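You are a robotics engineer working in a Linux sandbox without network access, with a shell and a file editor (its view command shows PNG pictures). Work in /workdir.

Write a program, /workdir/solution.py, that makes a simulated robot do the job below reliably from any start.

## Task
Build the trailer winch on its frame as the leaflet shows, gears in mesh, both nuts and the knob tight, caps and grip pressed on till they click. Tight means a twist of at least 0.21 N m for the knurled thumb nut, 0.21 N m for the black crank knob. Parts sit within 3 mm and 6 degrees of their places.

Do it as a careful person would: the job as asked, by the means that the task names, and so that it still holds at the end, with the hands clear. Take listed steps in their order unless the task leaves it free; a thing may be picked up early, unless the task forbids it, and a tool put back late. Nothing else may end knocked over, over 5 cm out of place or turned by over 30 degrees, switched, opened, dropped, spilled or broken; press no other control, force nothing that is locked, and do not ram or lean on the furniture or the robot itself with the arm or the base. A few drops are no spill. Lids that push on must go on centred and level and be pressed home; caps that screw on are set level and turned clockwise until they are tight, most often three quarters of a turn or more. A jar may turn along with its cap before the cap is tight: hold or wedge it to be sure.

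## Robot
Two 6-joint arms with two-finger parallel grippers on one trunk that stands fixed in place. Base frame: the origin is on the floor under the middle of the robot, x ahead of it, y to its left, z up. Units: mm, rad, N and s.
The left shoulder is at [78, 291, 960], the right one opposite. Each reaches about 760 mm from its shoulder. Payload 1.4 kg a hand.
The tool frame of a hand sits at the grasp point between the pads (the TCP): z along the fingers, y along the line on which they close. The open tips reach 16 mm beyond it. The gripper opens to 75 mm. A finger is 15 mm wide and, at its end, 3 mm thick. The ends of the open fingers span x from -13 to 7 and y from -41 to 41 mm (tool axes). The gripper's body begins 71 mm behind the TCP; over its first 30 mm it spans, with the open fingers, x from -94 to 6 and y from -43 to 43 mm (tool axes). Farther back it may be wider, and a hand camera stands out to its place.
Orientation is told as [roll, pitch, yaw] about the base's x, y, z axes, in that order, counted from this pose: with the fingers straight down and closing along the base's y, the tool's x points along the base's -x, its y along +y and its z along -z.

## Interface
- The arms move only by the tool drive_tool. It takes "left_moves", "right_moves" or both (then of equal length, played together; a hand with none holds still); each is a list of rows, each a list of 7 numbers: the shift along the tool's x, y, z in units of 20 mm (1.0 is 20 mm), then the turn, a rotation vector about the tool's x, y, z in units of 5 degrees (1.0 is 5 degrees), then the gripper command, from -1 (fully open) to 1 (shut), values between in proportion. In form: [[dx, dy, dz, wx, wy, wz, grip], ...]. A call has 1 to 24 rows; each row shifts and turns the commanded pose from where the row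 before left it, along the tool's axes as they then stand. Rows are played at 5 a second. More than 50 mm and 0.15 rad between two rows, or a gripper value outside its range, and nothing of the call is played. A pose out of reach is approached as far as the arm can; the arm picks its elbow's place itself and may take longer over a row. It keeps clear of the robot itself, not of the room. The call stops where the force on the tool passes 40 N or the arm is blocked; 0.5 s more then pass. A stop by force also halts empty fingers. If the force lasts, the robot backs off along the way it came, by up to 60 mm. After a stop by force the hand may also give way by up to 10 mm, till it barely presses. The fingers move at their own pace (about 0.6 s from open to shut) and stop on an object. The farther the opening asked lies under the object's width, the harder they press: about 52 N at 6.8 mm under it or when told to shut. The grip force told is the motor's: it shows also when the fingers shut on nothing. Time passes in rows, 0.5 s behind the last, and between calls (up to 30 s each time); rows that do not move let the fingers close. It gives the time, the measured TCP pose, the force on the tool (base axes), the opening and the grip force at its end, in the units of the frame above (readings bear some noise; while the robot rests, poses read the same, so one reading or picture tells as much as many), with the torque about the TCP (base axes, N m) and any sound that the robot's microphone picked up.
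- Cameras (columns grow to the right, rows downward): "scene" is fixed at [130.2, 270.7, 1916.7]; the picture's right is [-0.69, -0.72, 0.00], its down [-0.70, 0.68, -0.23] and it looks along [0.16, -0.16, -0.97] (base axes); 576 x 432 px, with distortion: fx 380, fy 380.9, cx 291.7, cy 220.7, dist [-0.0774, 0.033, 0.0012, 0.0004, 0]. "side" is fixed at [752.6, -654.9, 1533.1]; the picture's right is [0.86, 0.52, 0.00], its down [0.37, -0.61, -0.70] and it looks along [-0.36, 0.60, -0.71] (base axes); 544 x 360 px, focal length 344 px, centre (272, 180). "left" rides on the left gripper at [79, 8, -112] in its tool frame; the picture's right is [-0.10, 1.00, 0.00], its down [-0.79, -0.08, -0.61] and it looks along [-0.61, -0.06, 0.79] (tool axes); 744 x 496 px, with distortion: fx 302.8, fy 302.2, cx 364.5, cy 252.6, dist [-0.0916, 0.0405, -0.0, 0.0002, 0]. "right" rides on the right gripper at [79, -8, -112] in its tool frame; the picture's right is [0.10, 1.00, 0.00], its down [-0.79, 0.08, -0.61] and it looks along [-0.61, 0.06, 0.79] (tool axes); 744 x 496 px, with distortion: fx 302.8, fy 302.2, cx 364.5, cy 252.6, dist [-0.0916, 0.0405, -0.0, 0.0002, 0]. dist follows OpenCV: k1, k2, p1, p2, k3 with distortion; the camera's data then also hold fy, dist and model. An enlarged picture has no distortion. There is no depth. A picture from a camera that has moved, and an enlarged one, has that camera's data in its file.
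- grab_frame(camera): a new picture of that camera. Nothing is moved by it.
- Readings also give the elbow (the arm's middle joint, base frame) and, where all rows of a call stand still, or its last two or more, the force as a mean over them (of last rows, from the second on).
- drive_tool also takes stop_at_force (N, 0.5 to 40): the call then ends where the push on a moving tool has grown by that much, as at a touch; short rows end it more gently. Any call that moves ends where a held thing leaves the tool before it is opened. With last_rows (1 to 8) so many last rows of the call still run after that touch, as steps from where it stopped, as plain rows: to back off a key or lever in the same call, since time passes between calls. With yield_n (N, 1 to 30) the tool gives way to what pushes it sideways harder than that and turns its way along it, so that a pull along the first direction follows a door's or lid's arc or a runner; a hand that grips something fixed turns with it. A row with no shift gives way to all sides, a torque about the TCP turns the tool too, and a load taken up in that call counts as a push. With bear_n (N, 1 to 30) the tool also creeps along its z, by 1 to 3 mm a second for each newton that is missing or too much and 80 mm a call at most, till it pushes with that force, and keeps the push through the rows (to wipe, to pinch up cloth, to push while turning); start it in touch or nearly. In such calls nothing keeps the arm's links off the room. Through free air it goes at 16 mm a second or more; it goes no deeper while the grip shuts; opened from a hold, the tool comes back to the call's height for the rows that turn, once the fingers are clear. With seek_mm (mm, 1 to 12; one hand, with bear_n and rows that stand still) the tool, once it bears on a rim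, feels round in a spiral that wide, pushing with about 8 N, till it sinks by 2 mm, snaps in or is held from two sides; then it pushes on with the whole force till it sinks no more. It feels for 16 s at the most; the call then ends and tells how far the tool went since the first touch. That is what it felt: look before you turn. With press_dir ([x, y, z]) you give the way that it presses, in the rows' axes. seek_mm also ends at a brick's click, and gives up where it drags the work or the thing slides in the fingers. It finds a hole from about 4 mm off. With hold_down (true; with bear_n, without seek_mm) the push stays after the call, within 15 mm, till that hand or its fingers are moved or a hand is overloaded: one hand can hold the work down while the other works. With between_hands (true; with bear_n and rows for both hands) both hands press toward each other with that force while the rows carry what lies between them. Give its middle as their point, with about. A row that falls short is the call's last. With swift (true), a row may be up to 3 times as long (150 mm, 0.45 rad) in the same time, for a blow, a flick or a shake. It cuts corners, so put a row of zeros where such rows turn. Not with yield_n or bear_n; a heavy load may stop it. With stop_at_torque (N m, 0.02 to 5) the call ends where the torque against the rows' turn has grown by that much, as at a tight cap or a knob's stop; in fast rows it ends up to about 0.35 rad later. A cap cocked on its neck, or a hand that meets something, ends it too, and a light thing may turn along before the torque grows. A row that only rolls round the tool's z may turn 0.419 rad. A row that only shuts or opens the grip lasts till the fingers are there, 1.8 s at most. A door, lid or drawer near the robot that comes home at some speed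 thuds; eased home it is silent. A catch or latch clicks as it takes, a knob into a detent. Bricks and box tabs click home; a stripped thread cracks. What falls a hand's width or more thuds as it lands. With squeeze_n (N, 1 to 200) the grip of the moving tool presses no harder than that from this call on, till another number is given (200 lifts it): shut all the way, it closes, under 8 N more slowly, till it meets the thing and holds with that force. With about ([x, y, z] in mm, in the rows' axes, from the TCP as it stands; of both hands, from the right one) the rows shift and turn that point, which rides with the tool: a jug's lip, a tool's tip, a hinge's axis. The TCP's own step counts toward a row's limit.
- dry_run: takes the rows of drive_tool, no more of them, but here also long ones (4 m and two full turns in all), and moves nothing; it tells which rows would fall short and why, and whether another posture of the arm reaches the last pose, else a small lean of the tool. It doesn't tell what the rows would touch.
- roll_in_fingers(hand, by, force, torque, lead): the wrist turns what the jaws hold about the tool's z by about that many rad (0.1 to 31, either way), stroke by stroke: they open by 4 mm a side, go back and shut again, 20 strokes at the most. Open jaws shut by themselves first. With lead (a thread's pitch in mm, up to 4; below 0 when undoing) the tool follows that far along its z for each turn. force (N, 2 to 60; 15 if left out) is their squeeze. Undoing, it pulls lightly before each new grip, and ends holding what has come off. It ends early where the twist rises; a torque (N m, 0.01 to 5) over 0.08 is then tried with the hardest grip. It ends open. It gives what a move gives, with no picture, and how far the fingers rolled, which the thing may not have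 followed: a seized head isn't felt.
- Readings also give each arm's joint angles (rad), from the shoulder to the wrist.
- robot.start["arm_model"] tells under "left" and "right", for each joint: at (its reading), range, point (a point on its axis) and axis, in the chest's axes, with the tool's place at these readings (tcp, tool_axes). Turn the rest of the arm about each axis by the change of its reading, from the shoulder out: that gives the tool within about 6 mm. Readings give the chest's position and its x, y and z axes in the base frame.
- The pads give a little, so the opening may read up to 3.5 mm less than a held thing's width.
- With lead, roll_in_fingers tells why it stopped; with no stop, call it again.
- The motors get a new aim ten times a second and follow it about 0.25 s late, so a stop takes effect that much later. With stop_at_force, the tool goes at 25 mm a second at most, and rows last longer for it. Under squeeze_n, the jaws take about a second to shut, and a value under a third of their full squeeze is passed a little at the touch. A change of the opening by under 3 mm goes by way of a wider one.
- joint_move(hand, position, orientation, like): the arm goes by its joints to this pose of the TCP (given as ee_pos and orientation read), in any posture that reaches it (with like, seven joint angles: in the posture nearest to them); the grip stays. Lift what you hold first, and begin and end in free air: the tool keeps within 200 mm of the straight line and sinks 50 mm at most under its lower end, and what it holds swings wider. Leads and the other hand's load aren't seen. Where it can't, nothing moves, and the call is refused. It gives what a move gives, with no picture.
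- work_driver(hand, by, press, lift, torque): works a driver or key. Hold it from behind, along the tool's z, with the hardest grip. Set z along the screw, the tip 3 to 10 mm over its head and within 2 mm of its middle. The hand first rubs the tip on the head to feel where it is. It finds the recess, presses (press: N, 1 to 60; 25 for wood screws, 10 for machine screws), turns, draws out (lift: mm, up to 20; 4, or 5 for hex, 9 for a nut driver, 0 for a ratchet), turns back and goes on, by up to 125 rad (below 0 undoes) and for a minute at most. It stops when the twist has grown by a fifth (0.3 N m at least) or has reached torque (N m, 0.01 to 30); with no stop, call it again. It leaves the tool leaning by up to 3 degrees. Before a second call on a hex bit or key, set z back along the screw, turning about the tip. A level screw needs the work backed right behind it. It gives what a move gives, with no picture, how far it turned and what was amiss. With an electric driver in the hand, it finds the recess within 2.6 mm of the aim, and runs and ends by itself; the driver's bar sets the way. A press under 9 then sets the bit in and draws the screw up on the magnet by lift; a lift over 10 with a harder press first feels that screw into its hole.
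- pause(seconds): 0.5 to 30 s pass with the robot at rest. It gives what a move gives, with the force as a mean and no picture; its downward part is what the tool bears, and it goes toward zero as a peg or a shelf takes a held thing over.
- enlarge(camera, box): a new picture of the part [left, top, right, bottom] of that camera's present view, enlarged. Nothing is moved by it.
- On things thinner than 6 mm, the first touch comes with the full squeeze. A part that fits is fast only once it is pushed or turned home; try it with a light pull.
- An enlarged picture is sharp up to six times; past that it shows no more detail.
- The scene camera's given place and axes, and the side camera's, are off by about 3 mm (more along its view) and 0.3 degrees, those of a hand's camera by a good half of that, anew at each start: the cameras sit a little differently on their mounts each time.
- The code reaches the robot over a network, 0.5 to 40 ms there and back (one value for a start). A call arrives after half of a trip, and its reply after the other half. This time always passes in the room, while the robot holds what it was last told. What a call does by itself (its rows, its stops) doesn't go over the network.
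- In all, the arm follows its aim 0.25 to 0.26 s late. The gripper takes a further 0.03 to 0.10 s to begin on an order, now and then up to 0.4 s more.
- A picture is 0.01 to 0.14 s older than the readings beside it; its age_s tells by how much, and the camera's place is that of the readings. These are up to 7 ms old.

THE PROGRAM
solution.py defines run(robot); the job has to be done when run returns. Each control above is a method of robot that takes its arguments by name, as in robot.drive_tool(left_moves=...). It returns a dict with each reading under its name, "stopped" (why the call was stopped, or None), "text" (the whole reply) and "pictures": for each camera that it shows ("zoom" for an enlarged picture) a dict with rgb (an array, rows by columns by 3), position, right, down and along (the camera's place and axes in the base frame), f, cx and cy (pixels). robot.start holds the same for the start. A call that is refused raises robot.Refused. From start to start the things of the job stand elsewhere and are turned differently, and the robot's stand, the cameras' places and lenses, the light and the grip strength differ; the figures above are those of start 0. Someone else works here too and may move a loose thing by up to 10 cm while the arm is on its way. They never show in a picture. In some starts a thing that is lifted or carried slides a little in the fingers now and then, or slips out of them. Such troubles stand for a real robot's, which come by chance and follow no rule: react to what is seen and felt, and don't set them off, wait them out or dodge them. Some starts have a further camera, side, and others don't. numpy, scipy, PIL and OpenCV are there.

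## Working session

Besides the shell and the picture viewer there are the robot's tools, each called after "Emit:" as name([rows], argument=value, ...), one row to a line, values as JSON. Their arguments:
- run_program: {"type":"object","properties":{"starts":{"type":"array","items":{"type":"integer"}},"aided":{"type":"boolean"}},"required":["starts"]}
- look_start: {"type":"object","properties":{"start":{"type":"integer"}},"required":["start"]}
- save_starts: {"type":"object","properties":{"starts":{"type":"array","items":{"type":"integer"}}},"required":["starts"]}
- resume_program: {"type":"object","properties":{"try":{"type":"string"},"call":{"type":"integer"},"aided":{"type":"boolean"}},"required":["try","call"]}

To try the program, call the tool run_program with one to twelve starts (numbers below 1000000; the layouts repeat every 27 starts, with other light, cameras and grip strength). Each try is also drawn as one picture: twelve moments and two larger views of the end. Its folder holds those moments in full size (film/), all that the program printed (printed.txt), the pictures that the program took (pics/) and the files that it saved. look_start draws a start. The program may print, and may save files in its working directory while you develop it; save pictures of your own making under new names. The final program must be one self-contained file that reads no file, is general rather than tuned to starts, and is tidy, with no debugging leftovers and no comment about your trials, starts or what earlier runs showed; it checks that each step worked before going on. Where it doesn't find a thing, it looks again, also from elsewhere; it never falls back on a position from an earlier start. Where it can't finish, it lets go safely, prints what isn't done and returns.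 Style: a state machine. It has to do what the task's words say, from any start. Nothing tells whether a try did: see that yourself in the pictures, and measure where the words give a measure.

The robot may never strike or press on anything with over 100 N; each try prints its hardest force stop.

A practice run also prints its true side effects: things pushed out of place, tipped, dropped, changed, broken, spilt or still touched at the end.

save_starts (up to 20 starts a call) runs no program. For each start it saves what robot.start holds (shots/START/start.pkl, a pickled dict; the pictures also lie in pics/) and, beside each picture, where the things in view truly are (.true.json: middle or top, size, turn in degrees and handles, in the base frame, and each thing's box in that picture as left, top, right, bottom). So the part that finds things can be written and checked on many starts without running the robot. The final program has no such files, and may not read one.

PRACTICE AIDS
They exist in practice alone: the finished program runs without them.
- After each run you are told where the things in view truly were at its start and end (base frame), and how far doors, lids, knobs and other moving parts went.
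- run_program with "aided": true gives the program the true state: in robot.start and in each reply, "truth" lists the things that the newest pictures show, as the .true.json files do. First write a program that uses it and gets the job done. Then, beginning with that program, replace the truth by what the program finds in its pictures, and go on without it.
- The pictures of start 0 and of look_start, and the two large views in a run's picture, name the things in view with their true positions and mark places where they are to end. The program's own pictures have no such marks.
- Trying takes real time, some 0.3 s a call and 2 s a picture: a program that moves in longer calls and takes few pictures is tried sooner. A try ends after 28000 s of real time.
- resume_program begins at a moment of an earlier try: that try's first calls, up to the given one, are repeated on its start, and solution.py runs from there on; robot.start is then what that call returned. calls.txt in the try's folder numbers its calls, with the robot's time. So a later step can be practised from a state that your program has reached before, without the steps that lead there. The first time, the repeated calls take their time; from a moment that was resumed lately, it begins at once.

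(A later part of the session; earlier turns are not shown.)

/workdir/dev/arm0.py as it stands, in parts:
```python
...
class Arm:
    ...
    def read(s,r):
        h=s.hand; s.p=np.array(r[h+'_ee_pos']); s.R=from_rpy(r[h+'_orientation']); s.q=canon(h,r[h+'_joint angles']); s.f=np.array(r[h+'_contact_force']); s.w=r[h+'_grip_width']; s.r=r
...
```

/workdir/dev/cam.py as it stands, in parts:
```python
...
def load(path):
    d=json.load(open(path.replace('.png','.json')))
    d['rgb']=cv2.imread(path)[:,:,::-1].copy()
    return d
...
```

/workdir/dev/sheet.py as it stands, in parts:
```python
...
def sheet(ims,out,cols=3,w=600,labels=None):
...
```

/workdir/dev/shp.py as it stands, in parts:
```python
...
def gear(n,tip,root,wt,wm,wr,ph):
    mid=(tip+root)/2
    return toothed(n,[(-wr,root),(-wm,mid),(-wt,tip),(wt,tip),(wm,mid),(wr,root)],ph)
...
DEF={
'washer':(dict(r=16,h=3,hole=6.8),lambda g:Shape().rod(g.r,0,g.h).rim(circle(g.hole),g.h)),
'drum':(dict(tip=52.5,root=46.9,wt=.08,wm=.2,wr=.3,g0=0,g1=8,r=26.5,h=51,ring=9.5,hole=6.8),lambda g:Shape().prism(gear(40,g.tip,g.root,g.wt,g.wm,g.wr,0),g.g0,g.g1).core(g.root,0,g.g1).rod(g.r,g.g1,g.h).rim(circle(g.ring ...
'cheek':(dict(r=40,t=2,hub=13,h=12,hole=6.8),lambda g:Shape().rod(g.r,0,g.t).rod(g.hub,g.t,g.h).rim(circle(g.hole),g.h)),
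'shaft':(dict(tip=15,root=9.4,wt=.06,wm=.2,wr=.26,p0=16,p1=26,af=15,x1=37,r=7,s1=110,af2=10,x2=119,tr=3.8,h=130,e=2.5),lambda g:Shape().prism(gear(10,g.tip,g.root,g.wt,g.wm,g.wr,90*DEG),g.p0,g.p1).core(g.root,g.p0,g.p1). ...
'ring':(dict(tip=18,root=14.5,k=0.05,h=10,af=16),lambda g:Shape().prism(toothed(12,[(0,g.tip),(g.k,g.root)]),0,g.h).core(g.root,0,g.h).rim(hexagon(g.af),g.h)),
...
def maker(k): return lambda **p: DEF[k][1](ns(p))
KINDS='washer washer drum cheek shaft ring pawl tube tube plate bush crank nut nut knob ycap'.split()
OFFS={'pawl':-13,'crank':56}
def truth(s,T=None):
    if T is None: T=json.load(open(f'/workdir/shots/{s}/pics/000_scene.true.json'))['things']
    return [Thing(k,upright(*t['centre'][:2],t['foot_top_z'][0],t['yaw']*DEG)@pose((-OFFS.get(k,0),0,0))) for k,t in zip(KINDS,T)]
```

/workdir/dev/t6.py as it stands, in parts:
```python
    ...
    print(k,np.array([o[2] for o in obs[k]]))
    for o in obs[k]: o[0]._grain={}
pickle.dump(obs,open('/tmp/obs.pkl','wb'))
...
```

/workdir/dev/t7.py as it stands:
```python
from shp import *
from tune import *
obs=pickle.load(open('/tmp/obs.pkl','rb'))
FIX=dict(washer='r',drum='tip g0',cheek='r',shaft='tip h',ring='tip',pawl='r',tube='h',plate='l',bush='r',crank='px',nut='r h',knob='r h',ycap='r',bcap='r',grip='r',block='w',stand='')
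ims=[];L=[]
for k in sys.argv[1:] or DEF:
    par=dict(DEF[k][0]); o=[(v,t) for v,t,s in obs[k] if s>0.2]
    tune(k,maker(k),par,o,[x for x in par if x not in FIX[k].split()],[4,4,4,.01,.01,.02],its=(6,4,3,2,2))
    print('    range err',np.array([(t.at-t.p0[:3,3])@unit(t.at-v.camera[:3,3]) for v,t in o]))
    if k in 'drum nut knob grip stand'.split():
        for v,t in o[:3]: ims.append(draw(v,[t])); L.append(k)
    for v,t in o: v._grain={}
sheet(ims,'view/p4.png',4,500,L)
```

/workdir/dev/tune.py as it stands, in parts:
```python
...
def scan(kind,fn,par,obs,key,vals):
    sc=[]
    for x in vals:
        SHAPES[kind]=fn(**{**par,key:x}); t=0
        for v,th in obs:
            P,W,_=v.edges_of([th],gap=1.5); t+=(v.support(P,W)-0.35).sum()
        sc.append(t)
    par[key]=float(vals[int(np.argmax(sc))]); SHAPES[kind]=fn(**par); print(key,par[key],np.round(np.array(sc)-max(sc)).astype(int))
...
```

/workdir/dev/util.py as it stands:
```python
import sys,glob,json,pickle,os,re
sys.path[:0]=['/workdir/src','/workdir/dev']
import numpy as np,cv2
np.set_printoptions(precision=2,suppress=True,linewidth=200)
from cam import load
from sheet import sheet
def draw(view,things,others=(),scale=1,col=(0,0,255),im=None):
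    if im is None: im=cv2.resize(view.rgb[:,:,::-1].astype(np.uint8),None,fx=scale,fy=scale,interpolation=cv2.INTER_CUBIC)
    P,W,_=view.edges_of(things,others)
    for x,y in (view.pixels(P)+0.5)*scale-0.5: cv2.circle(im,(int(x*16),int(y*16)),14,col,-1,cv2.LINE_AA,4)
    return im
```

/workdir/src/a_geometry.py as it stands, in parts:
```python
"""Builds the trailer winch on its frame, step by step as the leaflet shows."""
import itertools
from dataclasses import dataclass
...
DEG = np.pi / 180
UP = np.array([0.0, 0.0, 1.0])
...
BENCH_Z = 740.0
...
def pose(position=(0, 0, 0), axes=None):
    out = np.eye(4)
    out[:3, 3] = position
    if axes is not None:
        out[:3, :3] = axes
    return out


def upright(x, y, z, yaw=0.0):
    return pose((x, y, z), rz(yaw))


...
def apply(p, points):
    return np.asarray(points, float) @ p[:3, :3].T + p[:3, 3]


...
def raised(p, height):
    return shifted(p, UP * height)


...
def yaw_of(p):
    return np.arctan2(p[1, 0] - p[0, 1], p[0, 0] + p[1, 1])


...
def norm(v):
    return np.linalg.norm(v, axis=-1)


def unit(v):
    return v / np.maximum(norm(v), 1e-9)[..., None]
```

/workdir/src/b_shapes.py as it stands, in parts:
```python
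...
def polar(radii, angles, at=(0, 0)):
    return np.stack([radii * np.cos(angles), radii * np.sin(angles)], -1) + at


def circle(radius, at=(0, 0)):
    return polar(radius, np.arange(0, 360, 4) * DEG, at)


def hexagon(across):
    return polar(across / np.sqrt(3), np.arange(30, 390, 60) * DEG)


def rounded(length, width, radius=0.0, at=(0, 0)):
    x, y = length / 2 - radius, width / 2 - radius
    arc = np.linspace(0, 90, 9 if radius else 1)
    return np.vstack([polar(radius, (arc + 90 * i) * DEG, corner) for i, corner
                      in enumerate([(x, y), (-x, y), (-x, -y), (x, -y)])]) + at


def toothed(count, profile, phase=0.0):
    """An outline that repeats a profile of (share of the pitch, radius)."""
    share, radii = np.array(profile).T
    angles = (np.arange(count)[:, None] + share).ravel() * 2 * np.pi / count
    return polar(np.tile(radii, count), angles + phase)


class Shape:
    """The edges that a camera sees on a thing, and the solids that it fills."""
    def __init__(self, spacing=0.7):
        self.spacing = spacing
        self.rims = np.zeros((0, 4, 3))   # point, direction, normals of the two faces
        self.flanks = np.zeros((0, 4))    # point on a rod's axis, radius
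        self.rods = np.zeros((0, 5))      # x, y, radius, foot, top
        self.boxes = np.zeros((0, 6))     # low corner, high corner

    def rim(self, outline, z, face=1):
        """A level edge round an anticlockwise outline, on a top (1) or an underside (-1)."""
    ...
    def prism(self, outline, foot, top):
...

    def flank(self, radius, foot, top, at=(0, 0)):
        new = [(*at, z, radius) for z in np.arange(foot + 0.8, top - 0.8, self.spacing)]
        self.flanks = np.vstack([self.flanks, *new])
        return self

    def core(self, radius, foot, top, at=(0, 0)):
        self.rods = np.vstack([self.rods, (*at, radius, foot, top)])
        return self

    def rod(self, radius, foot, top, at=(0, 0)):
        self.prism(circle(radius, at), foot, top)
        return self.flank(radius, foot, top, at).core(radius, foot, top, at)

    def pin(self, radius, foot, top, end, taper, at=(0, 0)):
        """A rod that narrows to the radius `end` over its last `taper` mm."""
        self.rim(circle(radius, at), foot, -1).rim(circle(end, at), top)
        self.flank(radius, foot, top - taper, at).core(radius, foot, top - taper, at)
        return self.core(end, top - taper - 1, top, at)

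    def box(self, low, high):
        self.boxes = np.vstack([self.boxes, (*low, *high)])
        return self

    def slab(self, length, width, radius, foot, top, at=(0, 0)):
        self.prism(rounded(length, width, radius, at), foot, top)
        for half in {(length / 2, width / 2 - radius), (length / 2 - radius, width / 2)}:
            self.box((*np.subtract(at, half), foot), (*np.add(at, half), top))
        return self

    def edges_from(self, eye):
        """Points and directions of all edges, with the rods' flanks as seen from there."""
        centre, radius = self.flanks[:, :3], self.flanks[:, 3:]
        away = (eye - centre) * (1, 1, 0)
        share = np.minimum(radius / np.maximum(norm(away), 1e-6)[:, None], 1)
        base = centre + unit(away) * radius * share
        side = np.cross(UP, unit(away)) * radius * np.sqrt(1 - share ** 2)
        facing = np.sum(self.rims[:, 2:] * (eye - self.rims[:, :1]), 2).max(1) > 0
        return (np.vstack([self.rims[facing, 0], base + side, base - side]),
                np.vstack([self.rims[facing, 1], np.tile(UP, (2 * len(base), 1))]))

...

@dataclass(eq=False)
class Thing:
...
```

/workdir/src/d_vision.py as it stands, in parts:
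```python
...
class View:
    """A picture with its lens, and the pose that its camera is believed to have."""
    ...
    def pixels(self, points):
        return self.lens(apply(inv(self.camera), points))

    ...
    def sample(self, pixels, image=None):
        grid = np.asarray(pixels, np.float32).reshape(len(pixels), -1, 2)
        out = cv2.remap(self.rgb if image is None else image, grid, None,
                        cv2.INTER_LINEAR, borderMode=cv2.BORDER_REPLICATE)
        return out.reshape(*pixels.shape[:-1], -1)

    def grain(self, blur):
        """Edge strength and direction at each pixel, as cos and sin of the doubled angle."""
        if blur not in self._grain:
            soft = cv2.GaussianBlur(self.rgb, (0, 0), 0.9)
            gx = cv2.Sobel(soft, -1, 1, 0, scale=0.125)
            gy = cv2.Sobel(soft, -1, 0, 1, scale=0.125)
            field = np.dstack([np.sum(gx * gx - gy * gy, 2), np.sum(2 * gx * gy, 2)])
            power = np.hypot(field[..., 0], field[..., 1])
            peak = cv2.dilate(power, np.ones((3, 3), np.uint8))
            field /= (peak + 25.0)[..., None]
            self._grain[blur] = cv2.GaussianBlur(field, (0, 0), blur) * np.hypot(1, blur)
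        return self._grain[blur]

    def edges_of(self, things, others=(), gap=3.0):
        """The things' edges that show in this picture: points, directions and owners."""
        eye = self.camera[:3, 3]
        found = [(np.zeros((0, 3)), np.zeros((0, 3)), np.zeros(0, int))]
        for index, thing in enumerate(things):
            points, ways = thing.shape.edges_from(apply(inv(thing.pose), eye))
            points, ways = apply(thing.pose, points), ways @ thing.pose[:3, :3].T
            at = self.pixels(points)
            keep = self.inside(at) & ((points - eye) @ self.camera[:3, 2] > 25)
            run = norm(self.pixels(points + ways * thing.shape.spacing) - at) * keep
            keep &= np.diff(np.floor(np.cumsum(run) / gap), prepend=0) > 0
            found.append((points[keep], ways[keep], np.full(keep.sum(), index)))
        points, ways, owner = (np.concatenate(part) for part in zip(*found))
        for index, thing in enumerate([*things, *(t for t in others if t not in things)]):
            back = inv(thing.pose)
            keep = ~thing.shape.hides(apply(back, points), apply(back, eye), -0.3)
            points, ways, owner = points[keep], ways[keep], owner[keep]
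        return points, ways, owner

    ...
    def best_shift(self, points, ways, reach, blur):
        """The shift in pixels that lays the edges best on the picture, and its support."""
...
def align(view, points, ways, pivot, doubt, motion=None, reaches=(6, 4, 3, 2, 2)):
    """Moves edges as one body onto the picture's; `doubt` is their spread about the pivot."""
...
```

View /workdir/view/p4.png

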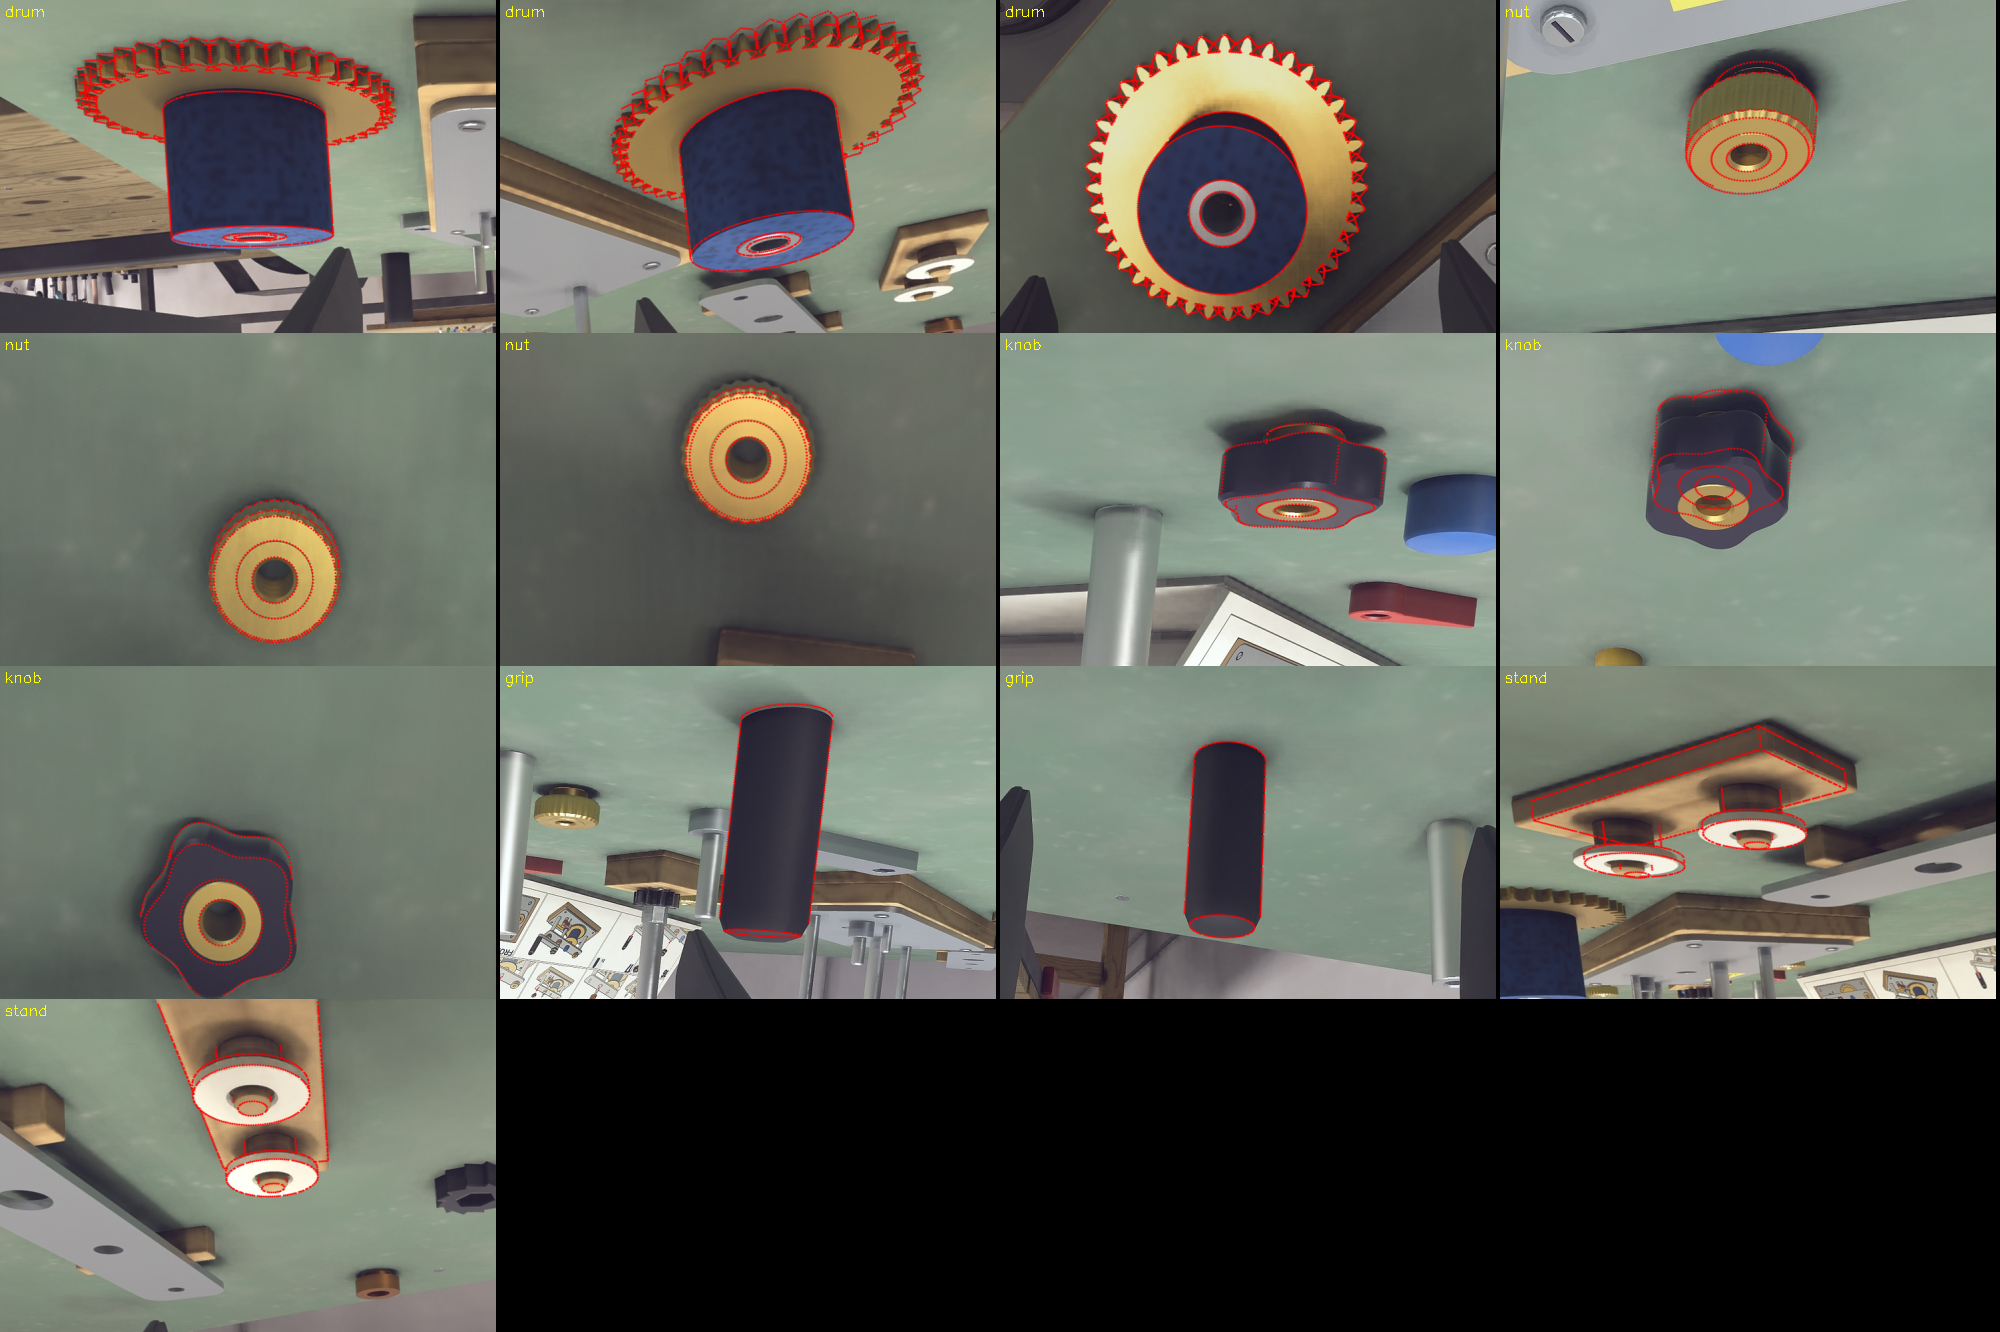

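```bash
cd /workdir && python3 - <<'E'
s=open('src/d_vision.py').read()
a=s.index("    def grain(self"); b=s.index("    def edges_of(")
s=s[:a]+'''    @functools.cached_property
    def edge_field(self):
        """Sharp edges at each pixel, as cos and sin of the doubled angle; shadows are soft."""
        soft = cv2.GaussianBlur(self.rgb, (0, 0), 0.9)
        gx = cv2.Sobel(soft, -1, 1, 0, scale=0.125)
        gy = cv2.Sobel(soft, -1, 0, 1, scale=0.125)
        field = np.dstack([np.sum(gx * gx - gy * gy, 2), np.sum(2 * gx * gy, 2)])
        sharp = sum(np.sum(g * (g - 1.15 * cv2.GaussianBlur(g, (0, 0), 2.5)), 2) for g in (gx, gy))
        sharp = np.maximum(sharp, 0)
        peak = cv2.dilate(sharp, np.ones((3, 3), np.uint8))
        return unit(field) * (sharp / (peak + 12.0))[..., None]

    def grain(self, blur):
        if blur not in self._grain:
            self._grain[blur] = cv2.GaussianBlur(self.edge_field, (0, 0), blur) * (0.6 + 0.7 * blur)
        return self._grain[blur]

'''+s[b:]
open('src/d_vision.py','w').write(s)
s=open('src/a_geometry.py').read().replace("import itertools","import functools\nimport itertools"); open('src/a_geometry.py','w').write(s)
s=open('dev/t7.py').read().replace("drum='tip g0'","drum='tip g0 wt wm wr'").replace("shaft='tip h'","shaft='tip h wt wm wr'").replace("ring='tip'","ring='tip k'").replace("knob='r h'","knob='r h p'").replace("its=(6,4,3,2,2)","its=(4,3,2,2)")
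s=s.replace("    print('    range","""    for x,vals in dict(wt=np.arange(.02,.15,.02),wm=np.arange(.14,.28,.02),wr=np.arange(.2,.4,.025),k=np.arange(-.1,.2,.03)).items():
        if x in par: scan(k,maker(k),par,o,x,vals)
    print('    range""")
open('dev/t7.py','w').write(s)
s=open('dev/t6.py').read().replace("o[0]._grain={}","o[0]._grain={}; o[0].__dict__.pop('edge_field',0)"); open('dev/t6.py','w').write(s)
s=open('dev/shp.py').read().replace("r=26.5,h=51,ring=9.5,hole=6.8","r=27,h=51,ring=10.7,hole=7.1").replace("g1=8,","g1=8,"); open('dev/shp.py','w').write(s)
E
python3 dev/t6.py; python3 dev/t7.py drum shaft ring knob stand washer bush pawl
cat > dev/t8.py <<'E'
from shp import *
from tune import *
obs=pickle.load(open('/tmp/obs.pkl','rb')); ims=[]
for v,t,s in obs['shaft'][:2]:
    d=unit(np.cross(t.at-v.camera[:3,3],UP)); S=6
    for dz in np.arange(-2,4.1,1):
        p=dict(DEF['shaft'][0]); p.update(p0=16+dz,p1=26+dz,x1=37+dz); SHAPES['shaft']=maker('shaft')(**p); P,W,_=v.edges_of([t]); f=align(v,P,W,t.pose,[4,4,4,.01,.01,.02]); print(dz,round(f.support,3),(f.motion@t.pose)[:3,3]-t.at)
E
python3 dev/t8.py
```

```text
washer [0.4  0.43 0.55 0.53 0.48 0.54]
stand [0.27 0.4 ]
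drum [0.34 0.18 0.52 0.54]
cheek [0.46 0.44 0.49 0.46]
ring [0.43 0.37 0.35 0.33 0.35]
plate [0.62 0.56]
bush [0.4  0.38 0.53 0.53 0.46 0.43]
shaft [0.39 0.35 0.4  0.38 0.35 0.34]
block [0.46 0.48 0.4  0.3 ]
pawl [0.54 0.43]
tube [0.46 0.51 0.33 0.39 0.4  0.37 0.47 0.37]
crank [0.48 0.47]
nut [0.08 0.28 0.28 0.25 0.27 0.24 0.25 0.23]
knob [0.33 0.29 0.29 0.26 0.27 0.23]
ycap [0.52 0.49 0.64 0.63 0.59 0.6 ]
bcap [0.32 0.55]
grip [0.41 0.64]
drum {'root': 46.98, 'g1': 7.91, 'r': 27.1, 'h': 51.16, 'ring': 10.69, 'hole': 7.19} [0.34 0.54 0.56]
wt 0.08 [-218  -96  -11    0  -80 -208 -355]
wm 0.19999999999999998 [-330 -188  -66    0  -34 -149 -300 -439]
wr 0.32499999999999996 [-381 -312 -216 -118  -30    0  -41 -113]
    range err [0.28 0.43 0.48]
shaft {'root': 9.3, 'p0': 19.21, 'p1': 29.36, 'af': 15.18, 'x1': 40.13, 'r': 7.08, 's1': 109.87, 'af2': 10.16, 'x2': 119.07, 'tr': 3.77, 'e': 2.61} [0.26 0.24 0.4  0.36 0.17 0.15]
wt 0.04 [ -27    0   -7  -57 -106 -145 -172]
wm 0.16 [ -7   0  -9  -5 -15 -12 -15 -14]
wr 0.32499999999999996 [-35 -25 -17 -18  -6   0  -2  -1]
    range err [0.77 1.14 1.97 1.98 1.7  0.62]
ring {'root': 14.65, 'h': 9.95, 'af': 16.33} [0.44 0.38 0.37 0.35 0.38]
k 0.04999999999999999 [-143 -112  -73  -44  -18    0   -3  -30  -62  -88 -122]
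    range err [0.43 1.51 1.15 0.8  0.6 ]
knob {'d': 2.96, 's': 8.22, 'z': 4.97, 'e': 15.98, 'ins': 8.43, 'hole': 4.53} [0.36 0.32 0.31 0.27 0.29 0.22]
    range err [-1.31  0.86  2.04 -2.03 -0.86 -1.51]
stand {'l': 100.15, 'w': 40.3, 't': 6.07, 'r': 9.18, 'z': 18.86, 'pr': 5.19, 'ph': 25.17} [0.31 0.45]
    range err [0.18 2.18]
washer {'h': 2.33, 'hole': 7.17} [0.55 0.56 0.69 0.67 0.62 0.68]
    range err [-3.8  -0.31 -0.83 -0.68 -1.09 -0.67]
bush {'s': 8.76, 'z': 3.84, 'h': 12.57, 'hole': 6.99} [0.58 0.61 0.72 0.71 0.63 0.58]
    range err [  0.16 -12.45  -0.22  -0.39  -1.25  -1.07]
pawl {'w': 6.95, 'l': 34.86, 't': 0.97, 'h': 9.94, 'hole': 4.59} [0.59 0.43]
    range err [-0.9   0.48]
-2.0 0.352 [ 2.63 -1.85 -0.05]
-1.0 0.379 [ 2.02 -1.42 -0.11]
0.0 0.391 [-0.06  0.05  0.04]
1.0 0.381 [-2.12  1.5   0.2 ]
2.0 0.323 [-1.57  1.12  0.1 ]
3.0 0.277 [ 0.67 -0.48 -0.  ]
4.0 0.284 [-0.43  0.3  -0.03]
-2.0 0.332 [1.84 2.69 0.29]
-1.0 0.346 [ 1.49  2.22 -0.29]
0.0 0.352 [ 0.05  0.08 -0.04]
1.0 0.35 [-1.46 -2.12  0.27]
2.0 0.323 [-1.63 -2.4  -0.51]
3.0 0.255 [-1.96 -2.89  0.53]
4.0 0.24 [-0.22 -0.25  0.07]
```

```bash
cd /workdir && python3 - <<'E'
s=open('src/b_shapes.py').read()
a=s.index("@dataclass(eq=False)")
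s=s[:a].rstrip()+"\n"
s=s.replace("def toothed(","""def gear(count, tip, root, widths, phase=0.0):
    flank = list(zip(widths, (tip, (tip + root) / 2, root)))
    return toothed(count, [(-w, r) for w, r in flank[::-1]] + flank, phase)


def lobed(radius, depth):
    angles = np.arange(0, 360, 3) * DEG
    return polar(radius - depth * (1 - np.sin(5 * angles)) / 2, angles)


def toothed(""")
s=s.replace("""        self.boxes = np.zeros((0, 6))     # low corner, high corner
""","""        self.boxes = np.zeros((0, 6))     # low corner, high corner
        self.patches = []                 # colour, points on a top face that has it
""")
s=s.replace("    def flank(self,","""    def holes(self, z, *radii, at=(0, 0)):
        for radius in radii:
            self.rim(circle(radius, at), z)
        return self

    def paint(self, colour, outline, z):
        self.patches.append((colour, np.c_[outline, np.full(len(outline), z)][::3]))
        return self

    def flank(self,""")
s=s.replace("    def edges_from(","""    @functools.cached_property
    def bounds(self):
        x, y, r, foot, top = self.rods.T
        solids = np.vstack([self.boxes, np.c_[x - r, y - r, foot, x + r, y + r, top]])
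        return np.array([solids[:, :3].min(0), solids[:, 3:].max(0)])

    @property
    def height(self):
        return self.bounds[1, 2]

    def edges_from(""")
open('src/b_shapes.py','w').write(s)
E
cat > src/c_parts.py <<'E'
from b_shapes import *

# ------------------------------------------------------------------- parts
# A thing's origin is at its foot, on the axis of its hole. The frame's lies on top of its
# plate, with x from the left stud to the right one.

FRAME_HEIGHT = 23.0
LEFT_STUD, AXLE, BEARING, RIGHT_STUD = (-105, 0), (-30, 0), (32.5, 0), (105, 0)
PAWL_POST, STOP_PIN = (72, -20), (52, -31)
CRANK_PIN = (115, 0)
STAND_PEGS = ((-28, 0), (28, 0))


def frame_shape():
    s = Shape(1.0).slab(270, 120, 3, -FRAME_HEIGHT, -4).slab(249.8, 113.9, 12, -4, 0)
    s.rim(rounded(55, 14, 0, (62, 40)), 0.3).holes(0, 7.25, at=BEARING)
    for screw in itertools.product((-110, 110), (-44, 44)):
        s.holes(1.5, 4.4, at=screw)
    for stud in (LEFT_STUD, RIGHT_STUD):
        s.pin(4, 0, 84.7, 2.5, 3, stud)
    s.pin(6, 0, 83.5, 4.8, 1.2, AXLE).pin(3, 0, 19.3, 2.2, 0.8, STOP_PIN)
    s.pin(8, 0, 11.7, 7.3, 0.8, PAWL_POST).pin(4, 11.7, 29.6, 3, 1.2, PAWL_POST)
    return s.paint("grey", rounded(230, 104, 20), 0)


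def drum_shape():
    s = Shape().prism(gear(40, 52.5, 47, (0.08, 0.205, 0.32)), 0, 8).core(47, 0, 8)
    s.rod(27, 8, 51).holes(51, 10.7, 7.15)
    return s.paint("yellow", circle(41), 8).paint("blue", circle(19), 51)


def shaft_shape():
    s = Shape().rod(7, 0, 16).prism(gear(10, 15, 9.4, (0.05, 0.19, 0.3), 90 * DEG), 16, 26)
    s.core(9.4, 16, 26).prism(hexagon(15), 26, 37).core(7.5, 26, 37).rod(7, 37, 110)
    return s.prism(hexagon(10), 110, 119).core(5, 110, 119).pin(3.75, 119, 130, 2.5, 1.5)


def ring_shape():
    s = Shape().prism(toothed(12, [(0, 18), (0.06, 14.6)]), 0, 10).core(14.6, 0, 10)
    return s.rim(hexagon(16.3), 10).paint("grey", circle(12), 10)


def pawl_shape():
    outline = np.vstack([polar(9, np.linspace(-129.5, 129.5, 60) * DEG), (-34.9, 1), (-34.9, -1)])
    s = Shape().prism(outline, 0, 10).core(9, 0, 10).holes(10, 4.55)
    for x, half in ((-14, 5), (-22, 3.4), (-29, 2), (-34.5, 0.9)):
        s.box((x, -half, 0), (0, half, 10))
    return s.paint("red", np.vstack([circle(6.8), rounded(18, 2, 1, (-17, 0))]), 10)


def plate_shape():
    s = Shape(1.0).slab(250, 48, 12, 0, 4)
    for at, radius in ((LEFT_STUD, 4.5), (AXLE, 6.3), (BEARING, 9.85), (RIGHT_STUD, 4.5)):
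        s.holes(4, radius, at=at)
    return s.paint("grey", rounded(230, 36, 15), 4)


def crank_shape():
    outline = rounded(138.3, 26, 6.3, (56.15, 0))
    outline[:, 1] -= 2.9 * np.sign(outline[:, 1]) * (outline[:, 0] > 50)
    s = Shape().prism(outline, 0, 10).rim(hexagon(10.6), 10).pin(5, 10, 50, 4.2, 1, CRANK_PIN)
    s.box((-11, -11.3, 0), (50, 11.3, 10)).box((40, -9.6, 0), (122, 9.6, 10))
    return s.paint("grey", rounded(85, 10, 5, (55, 0)), 10)


def nut_shape():
    s = Shape().core(9.5, 0, 5).rim(circle(14.2), 5.2, -1).flank(14.3, 5, 13).core(14, 5, 12.6)
    s.holes(12.8, 14.2).core(13.2, 5, 14).holes(14, 4.95)
    return s.paint("yellow", circle(9), 14)


def knob_shape():
    s = Shape().core(8.3, 0, 5).rim(lobed(17, 3), 5, -1).rim(lobed(16.3, 3), 15.8)
    for lobe in polar(11, np.arange(18, 360, 72) * DEG):
        s.flank(6, 5, 15, lobe).core(5.9, 5, 15, lobe)
    s.core(13, 5, 16).holes(16, 8.45, 4.55)
    return s.paint("black", circle(11), 16).paint("yellow", circle(6.6), 16)


def stand_shape():
    s = Shape(1.0).slab(100, 40, 0, 0, 6)
    for peg in STAND_PEGS:
        s.core(9, 6, 19, peg).pin(5.1, 19, 25.2, 4, 1, peg)
    return s.paint("brown", rounded(10, 30, 5), 6)


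def rack_shape():
    s = Shape(1.0).box((-67, -10, 0), (67, 10, 6))
    return s.slab(12, 80, 0, 0, 14, (-67, 0)).slab(12, 80, 0, 0, 14, (67, 0))


SHAPES = {
    "frame": frame_shape(),
    "washer": Shape().rod(16, 0, 2.5).holes(2.5, 7.15).paint("grey", circle(11.5), 2.5),
    "drum": drum_shape(),
    "cheek": Shape().rod(40, 0, 1.8).rod(12.85, 1.8, 12).holes(12, 7.1)
                    .paint("yellow", circle(30), 1.8),
    "shaft": shaft_shape(),
    "ring": ring_shape(),
    "pawl": pawl_shape(),
    "yellow cap": Shape().pin(8, 0, 11.6, 7.35, 1.5).paint("yellow", circle(4), 11.6),
    "tube": Shape().rod(9.5, 0, 70).holes(70, 4.6).paint("grey", circle(7), 70),
    "plate": plate_shape(),
    "bush": Shape().rod(8.8, 0, 3.85).rod(13.5, 3.85, 12.6).holes(12.6, 7)
                   .paint("brown", circle(10.2), 12.6),
    "nut": nut_shape(),
    "blue cap": Shape().pin(11, 0, 13.4, 10.4, 1.5).paint("blue", circle(6), 13.4),
    "crank": crank_shape(),
    "knob": knob_shape(),
    "grip": Shape().pin(12.5, 0, 62, 10.6, 3).paint("black", circle(6), 62),
    "stand": stand_shape(),
    "rack": rack_shape(),
    "block": Shape(1.0).slab(50, 50, 0, 0, 20).paint("brown", circle(20), 20),
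}


@dataclass(eq=False)
class Thing:
    kind: str
    pose: np.ndarray
    doubt: np.ndarray = None    # covariance of the pose, in its own axes

    @property
    def shape(self):
        return SHAPES[self.kind]

    @property
    def at(self):
        return self.pose[:3, 3]
E
sed -i "s/knob ycap'.split()/knob'.split()+['yellow cap']/" dev/shp.py
cat > src/e_survey.py <<'E'
from d_vision import *

# ------------------------------------------------------------------ survey

AREA = np.array([[200.0, -560.0], [1000.0, 800.0]])
MAP_SCALE = 1.4    # pixels to a mm


def overhead_map(whole, tiles):
    """The enlarged tiles joined into one picture, as a camera looking straight down sees it."""
    eye = whole.camera[:3, 3]
    width, height = np.ptp(AREA, axis=0)[::-1] * MAP_SCALE
    row, column = np.mgrid[:int(height), :int(width)].astype(np.float32) + 0.5
    ground = np.dstack([AREA[1, 0] - row / MAP_SCALE, AREA[1, 1] - column / MAP_SCALE,
                        np.full(row.shape, BENCH_Z)])
    coarse = whole.sample(whole.pixels(ground))
    rgb = coarse.copy()
    for tile in tiles:
        at = tile.pixels(ground)
        inside = tile.inside(at, 1)
        if inside.any():
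            rgb[inside] = tile.sample(at)[inside]
            rgb[inside] *= np.median((coarse[inside] + 1) / (rgb[inside] + 1), 0)
    cy, cx = (AREA[1] - eye[:2]) * MAP_SCALE
    return View(dict(rgb=rgb, f=(eye[2] - BENCH_Z) * MAP_SCALE, cx=cx, cy=cy, position=eye,
                     right=(0, -1, 0), down=(-1, 0, 0), along=(0, 0, -1)))
E
cat > dev/m1.py <<'E'
from shp import *
from e_survey import *
import time
def pics(d): 
    S=sorted(glob.glob(d+'/pics/*scene.png'))[1]; w=View(load(S)); Z=[]
    for z in sorted(glob.glob(d+'/pics/*zoom.png'))[:22]:
        v=View(load(z))
        if norm(v.camera[:3,3]-w.camera[:3,3])>20: break
        Z.append(v)
    return w,Z
if __name__=='__main__':
  ims=[]
  for s in (2,5,8,9,12,14,18,19,25):
    t=time.time(); m=overhead_map(*pics(f'runs/011_start{s}')); print(time.time()-t); ims.append(np.clip(m.rgb[:,:,::-1],0,255).astype(np.uint8)); pickle.dump(m,open(f'/tmp/map{s}.pkl','wb'))
  sheet(ims,'view/m1.png',3,700)
E
python3 dev/m1.py
```

```text
2.0472445487976074
2.0969643592834473
1.9668407440185547
1.9040443897247314
1.8343608379364014
1.8691504001617432
1.9560415744781494
2.0673909187316895
2.163809061050415
```

View /workdir/view/m1.png

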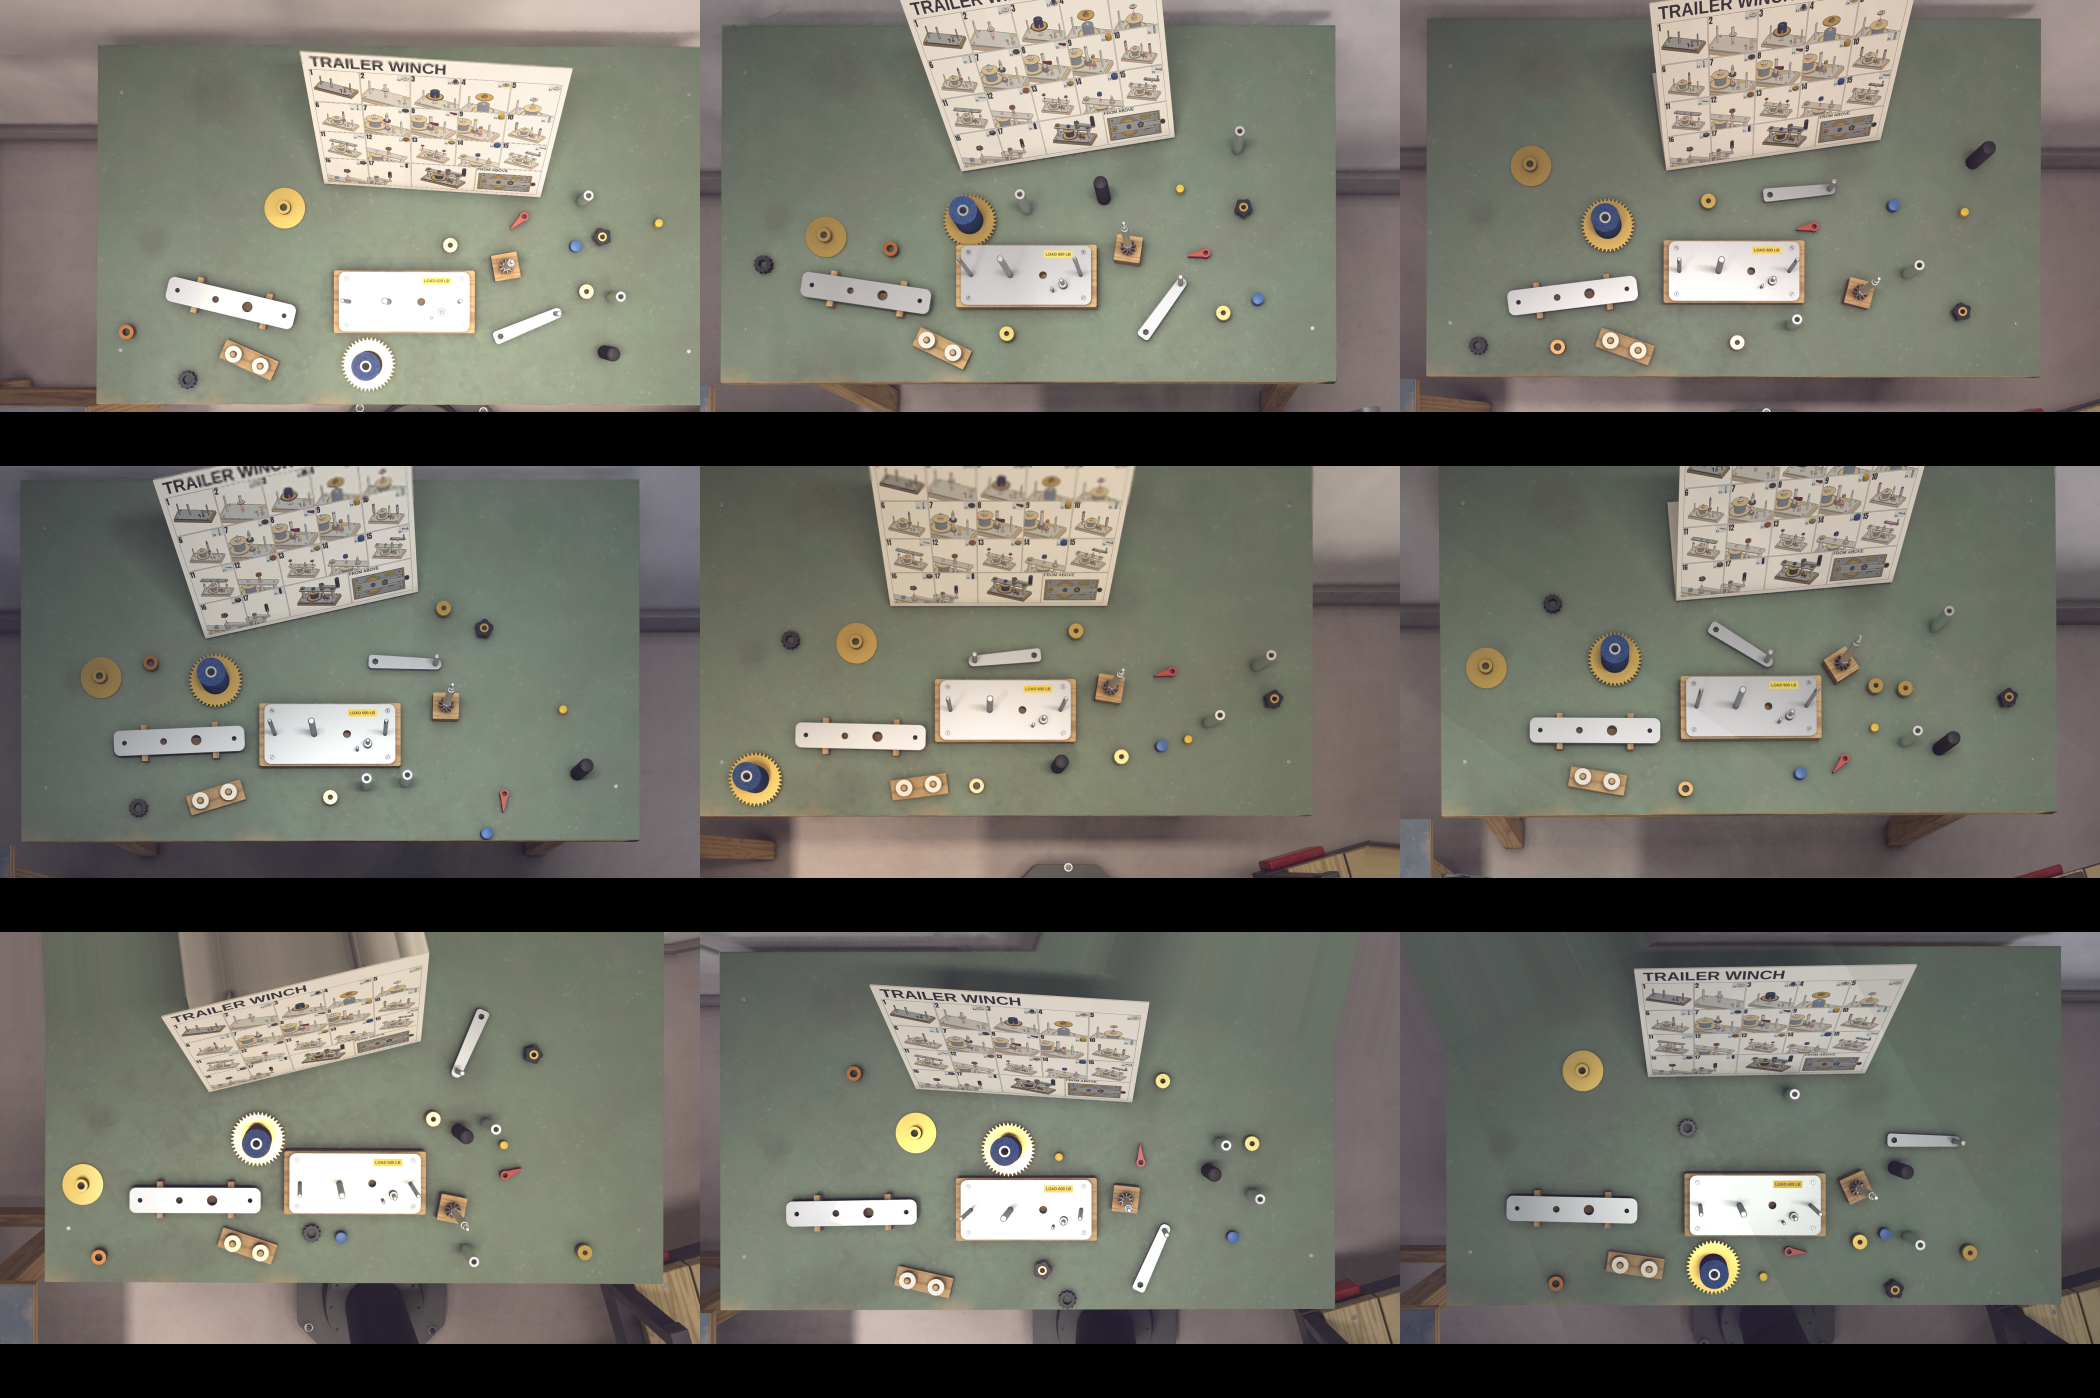

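```bash
cd /workdir && cat > dev/m2.py <<'E'
from m1 import *
R={}
for s in (2,5,8,9,12,14,18,19,25):
    m=pickle.load(open(f'/tmp/map{s}.pkl','rb')); T=truth(s); T+= [Thing('stand',upright(*(T[0].at+T[1].at)[:2]/2,740,yaw_of(T[0].pose))),Thing('block',raised(T[4].pose,-4))]
    lg=np.log(m.rgb+8); f=np.dstack([lg[...,0]-lg[...,1],lg[...,1]-lg[...,2],lg.mean(2)]); g=(f[...,0]<-0.02)&(f[...,1]>0.04); b=np.median(f[g],0); print(s,b,np.percentile(f[g]-b,[2,98],axis=0).ravel())
    for t in T:
        P,W,_=m.edges_of([t],gap=1.5); sh,sup=m.best_shift(P,W,20,1.0)
        for c,p in t.shape.patches: R.setdefault((t.kind,c),[]).append(np.r_[np.median(m.sample(m.pixels(apply(t.pose,p))+sh,f),0)-b,sup])
for k,v in R.items(): print(k,np.min(v,0),np.median(v,0),np.max(v,0))
E
python3 dev/m2.py
```

```text
2 [-0.04  0.14  5.  ] [-0.03 -0.03 -0.28  0.02  0.02  0.17]
5 [-0.05  0.12  4.9 ] [-0.03 -0.04 -0.29  0.03  0.02  0.15]
8 [-0.03  0.11  4.82] [-0.03 -0.04 -0.29  0.01  0.02  0.14]
9 [-0.08  0.09  4.8 ] [-0.03 -0.05 -0.26  0.03  0.02  0.16]
12 [-0.03  0.16  4.77] [-0.03 -0.05 -0.26  0.01  0.02  0.14]
14 [-0.06  0.12  4.77] [-0.03 -0.04 -0.28  0.03  0.02  0.17]
18 [-0.04  0.14  4.87] [-0.03 -0.03 -0.21  0.02  0.02  0.11]
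19 [-0.06  0.1   4.83] [-0.03 -0.05 -0.27  0.03  0.02  0.14]
25 [-0.08  0.08  4.68] [-0.03 -0.04 -0.16  0.03  0.03  0.12]
('washer', 'grey') [ 0.07 -0.07  0.61  0.61] [ 0.1  -0.03  0.67  0.65] [0.12 0.01 0.72 0.68]
('drum', 'yellow') [ 0.04 -0.07  0.05  0.33] [0.21 0.38 0.4  0.4 ] [0.25 0.44 0.85 0.49]
('drum', 'blue') [-0.16 -0.51 -0.3   0.33] [-0.13 -0.5  -0.22  0.4 ] [-0.07 -0.46 -0.1   0.49]
('cheek', 'yellow') [ 0.16  0.32 -0.1   0.56] [0.25 0.39 0.14 0.6 ] [0.27 0.47 0.58 0.62]
('ring', 'grey') [ 0.11 -0.25 -0.55  0.29] [ 0.12 -0.2  -0.38  0.32] [ 0.14 -0.11  0.02  0.37]
('pawl', 'red') [ 0.53 -0.09 -0.05  0.61] [ 0.72 -0.07  0.06  0.67] [ 0.81 -0.06  0.22  0.71]
('tube', 'grey') [ 0.04 -0.13  0.37  0.44] [ 0.07 -0.1   0.65  0.5 ] [ 0.1  -0.05  0.86  0.53]
('plate', 'grey') [ 0.06 -0.12  0.38  0.52] [ 0.07 -0.1   0.63  0.6 ] [ 0.08 -0.08  0.76  0.66]
('bush', 'brown') [ 0.12  0.13 -0.23  0.57] [0.46 0.31 0.02 0.6 ] [0.47 0.39 0.66 0.64]
('crank', 'grey') [ 0.04 -0.12  0.4   0.57] [ 0.06 -0.11  0.54  0.6 ] [ 0.08 -0.08  0.78  0.64]
('nut', 'yellow') [ 0.04 -0.08  0.06  0.52] [0.14 0.34 0.51 0.58] [0.26 0.47 0.78 0.61]
('knob', 'black') [ 0.15 -0.32 -0.63  0.43] [ 0.16 -0.27 -0.52  0.48] [ 0.17 -0.16 -0.15  0.55]
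('knob', 'yellow') [0.08 0.26 0.06 0.43] [0.23 0.37 0.29 0.48] [0.25 0.42 0.78 0.55]
('yellow cap', 'yellow') [0.19 0.55 0.22 0.6 ] [0.25 0.67 0.27 0.65] [0.27 0.72 0.35 0.66]
('stand', 'brown') [0.25 0.17 0.16 0.45] [0.26 0.19 0.23 0.48] [0.27 0.2  0.28 0.49]
('block', 'brown') [0.25 0.17 0.13 0.49] [0.26 0.18 0.16 0.54] [0.28 0.19 0.21 0.59]
```

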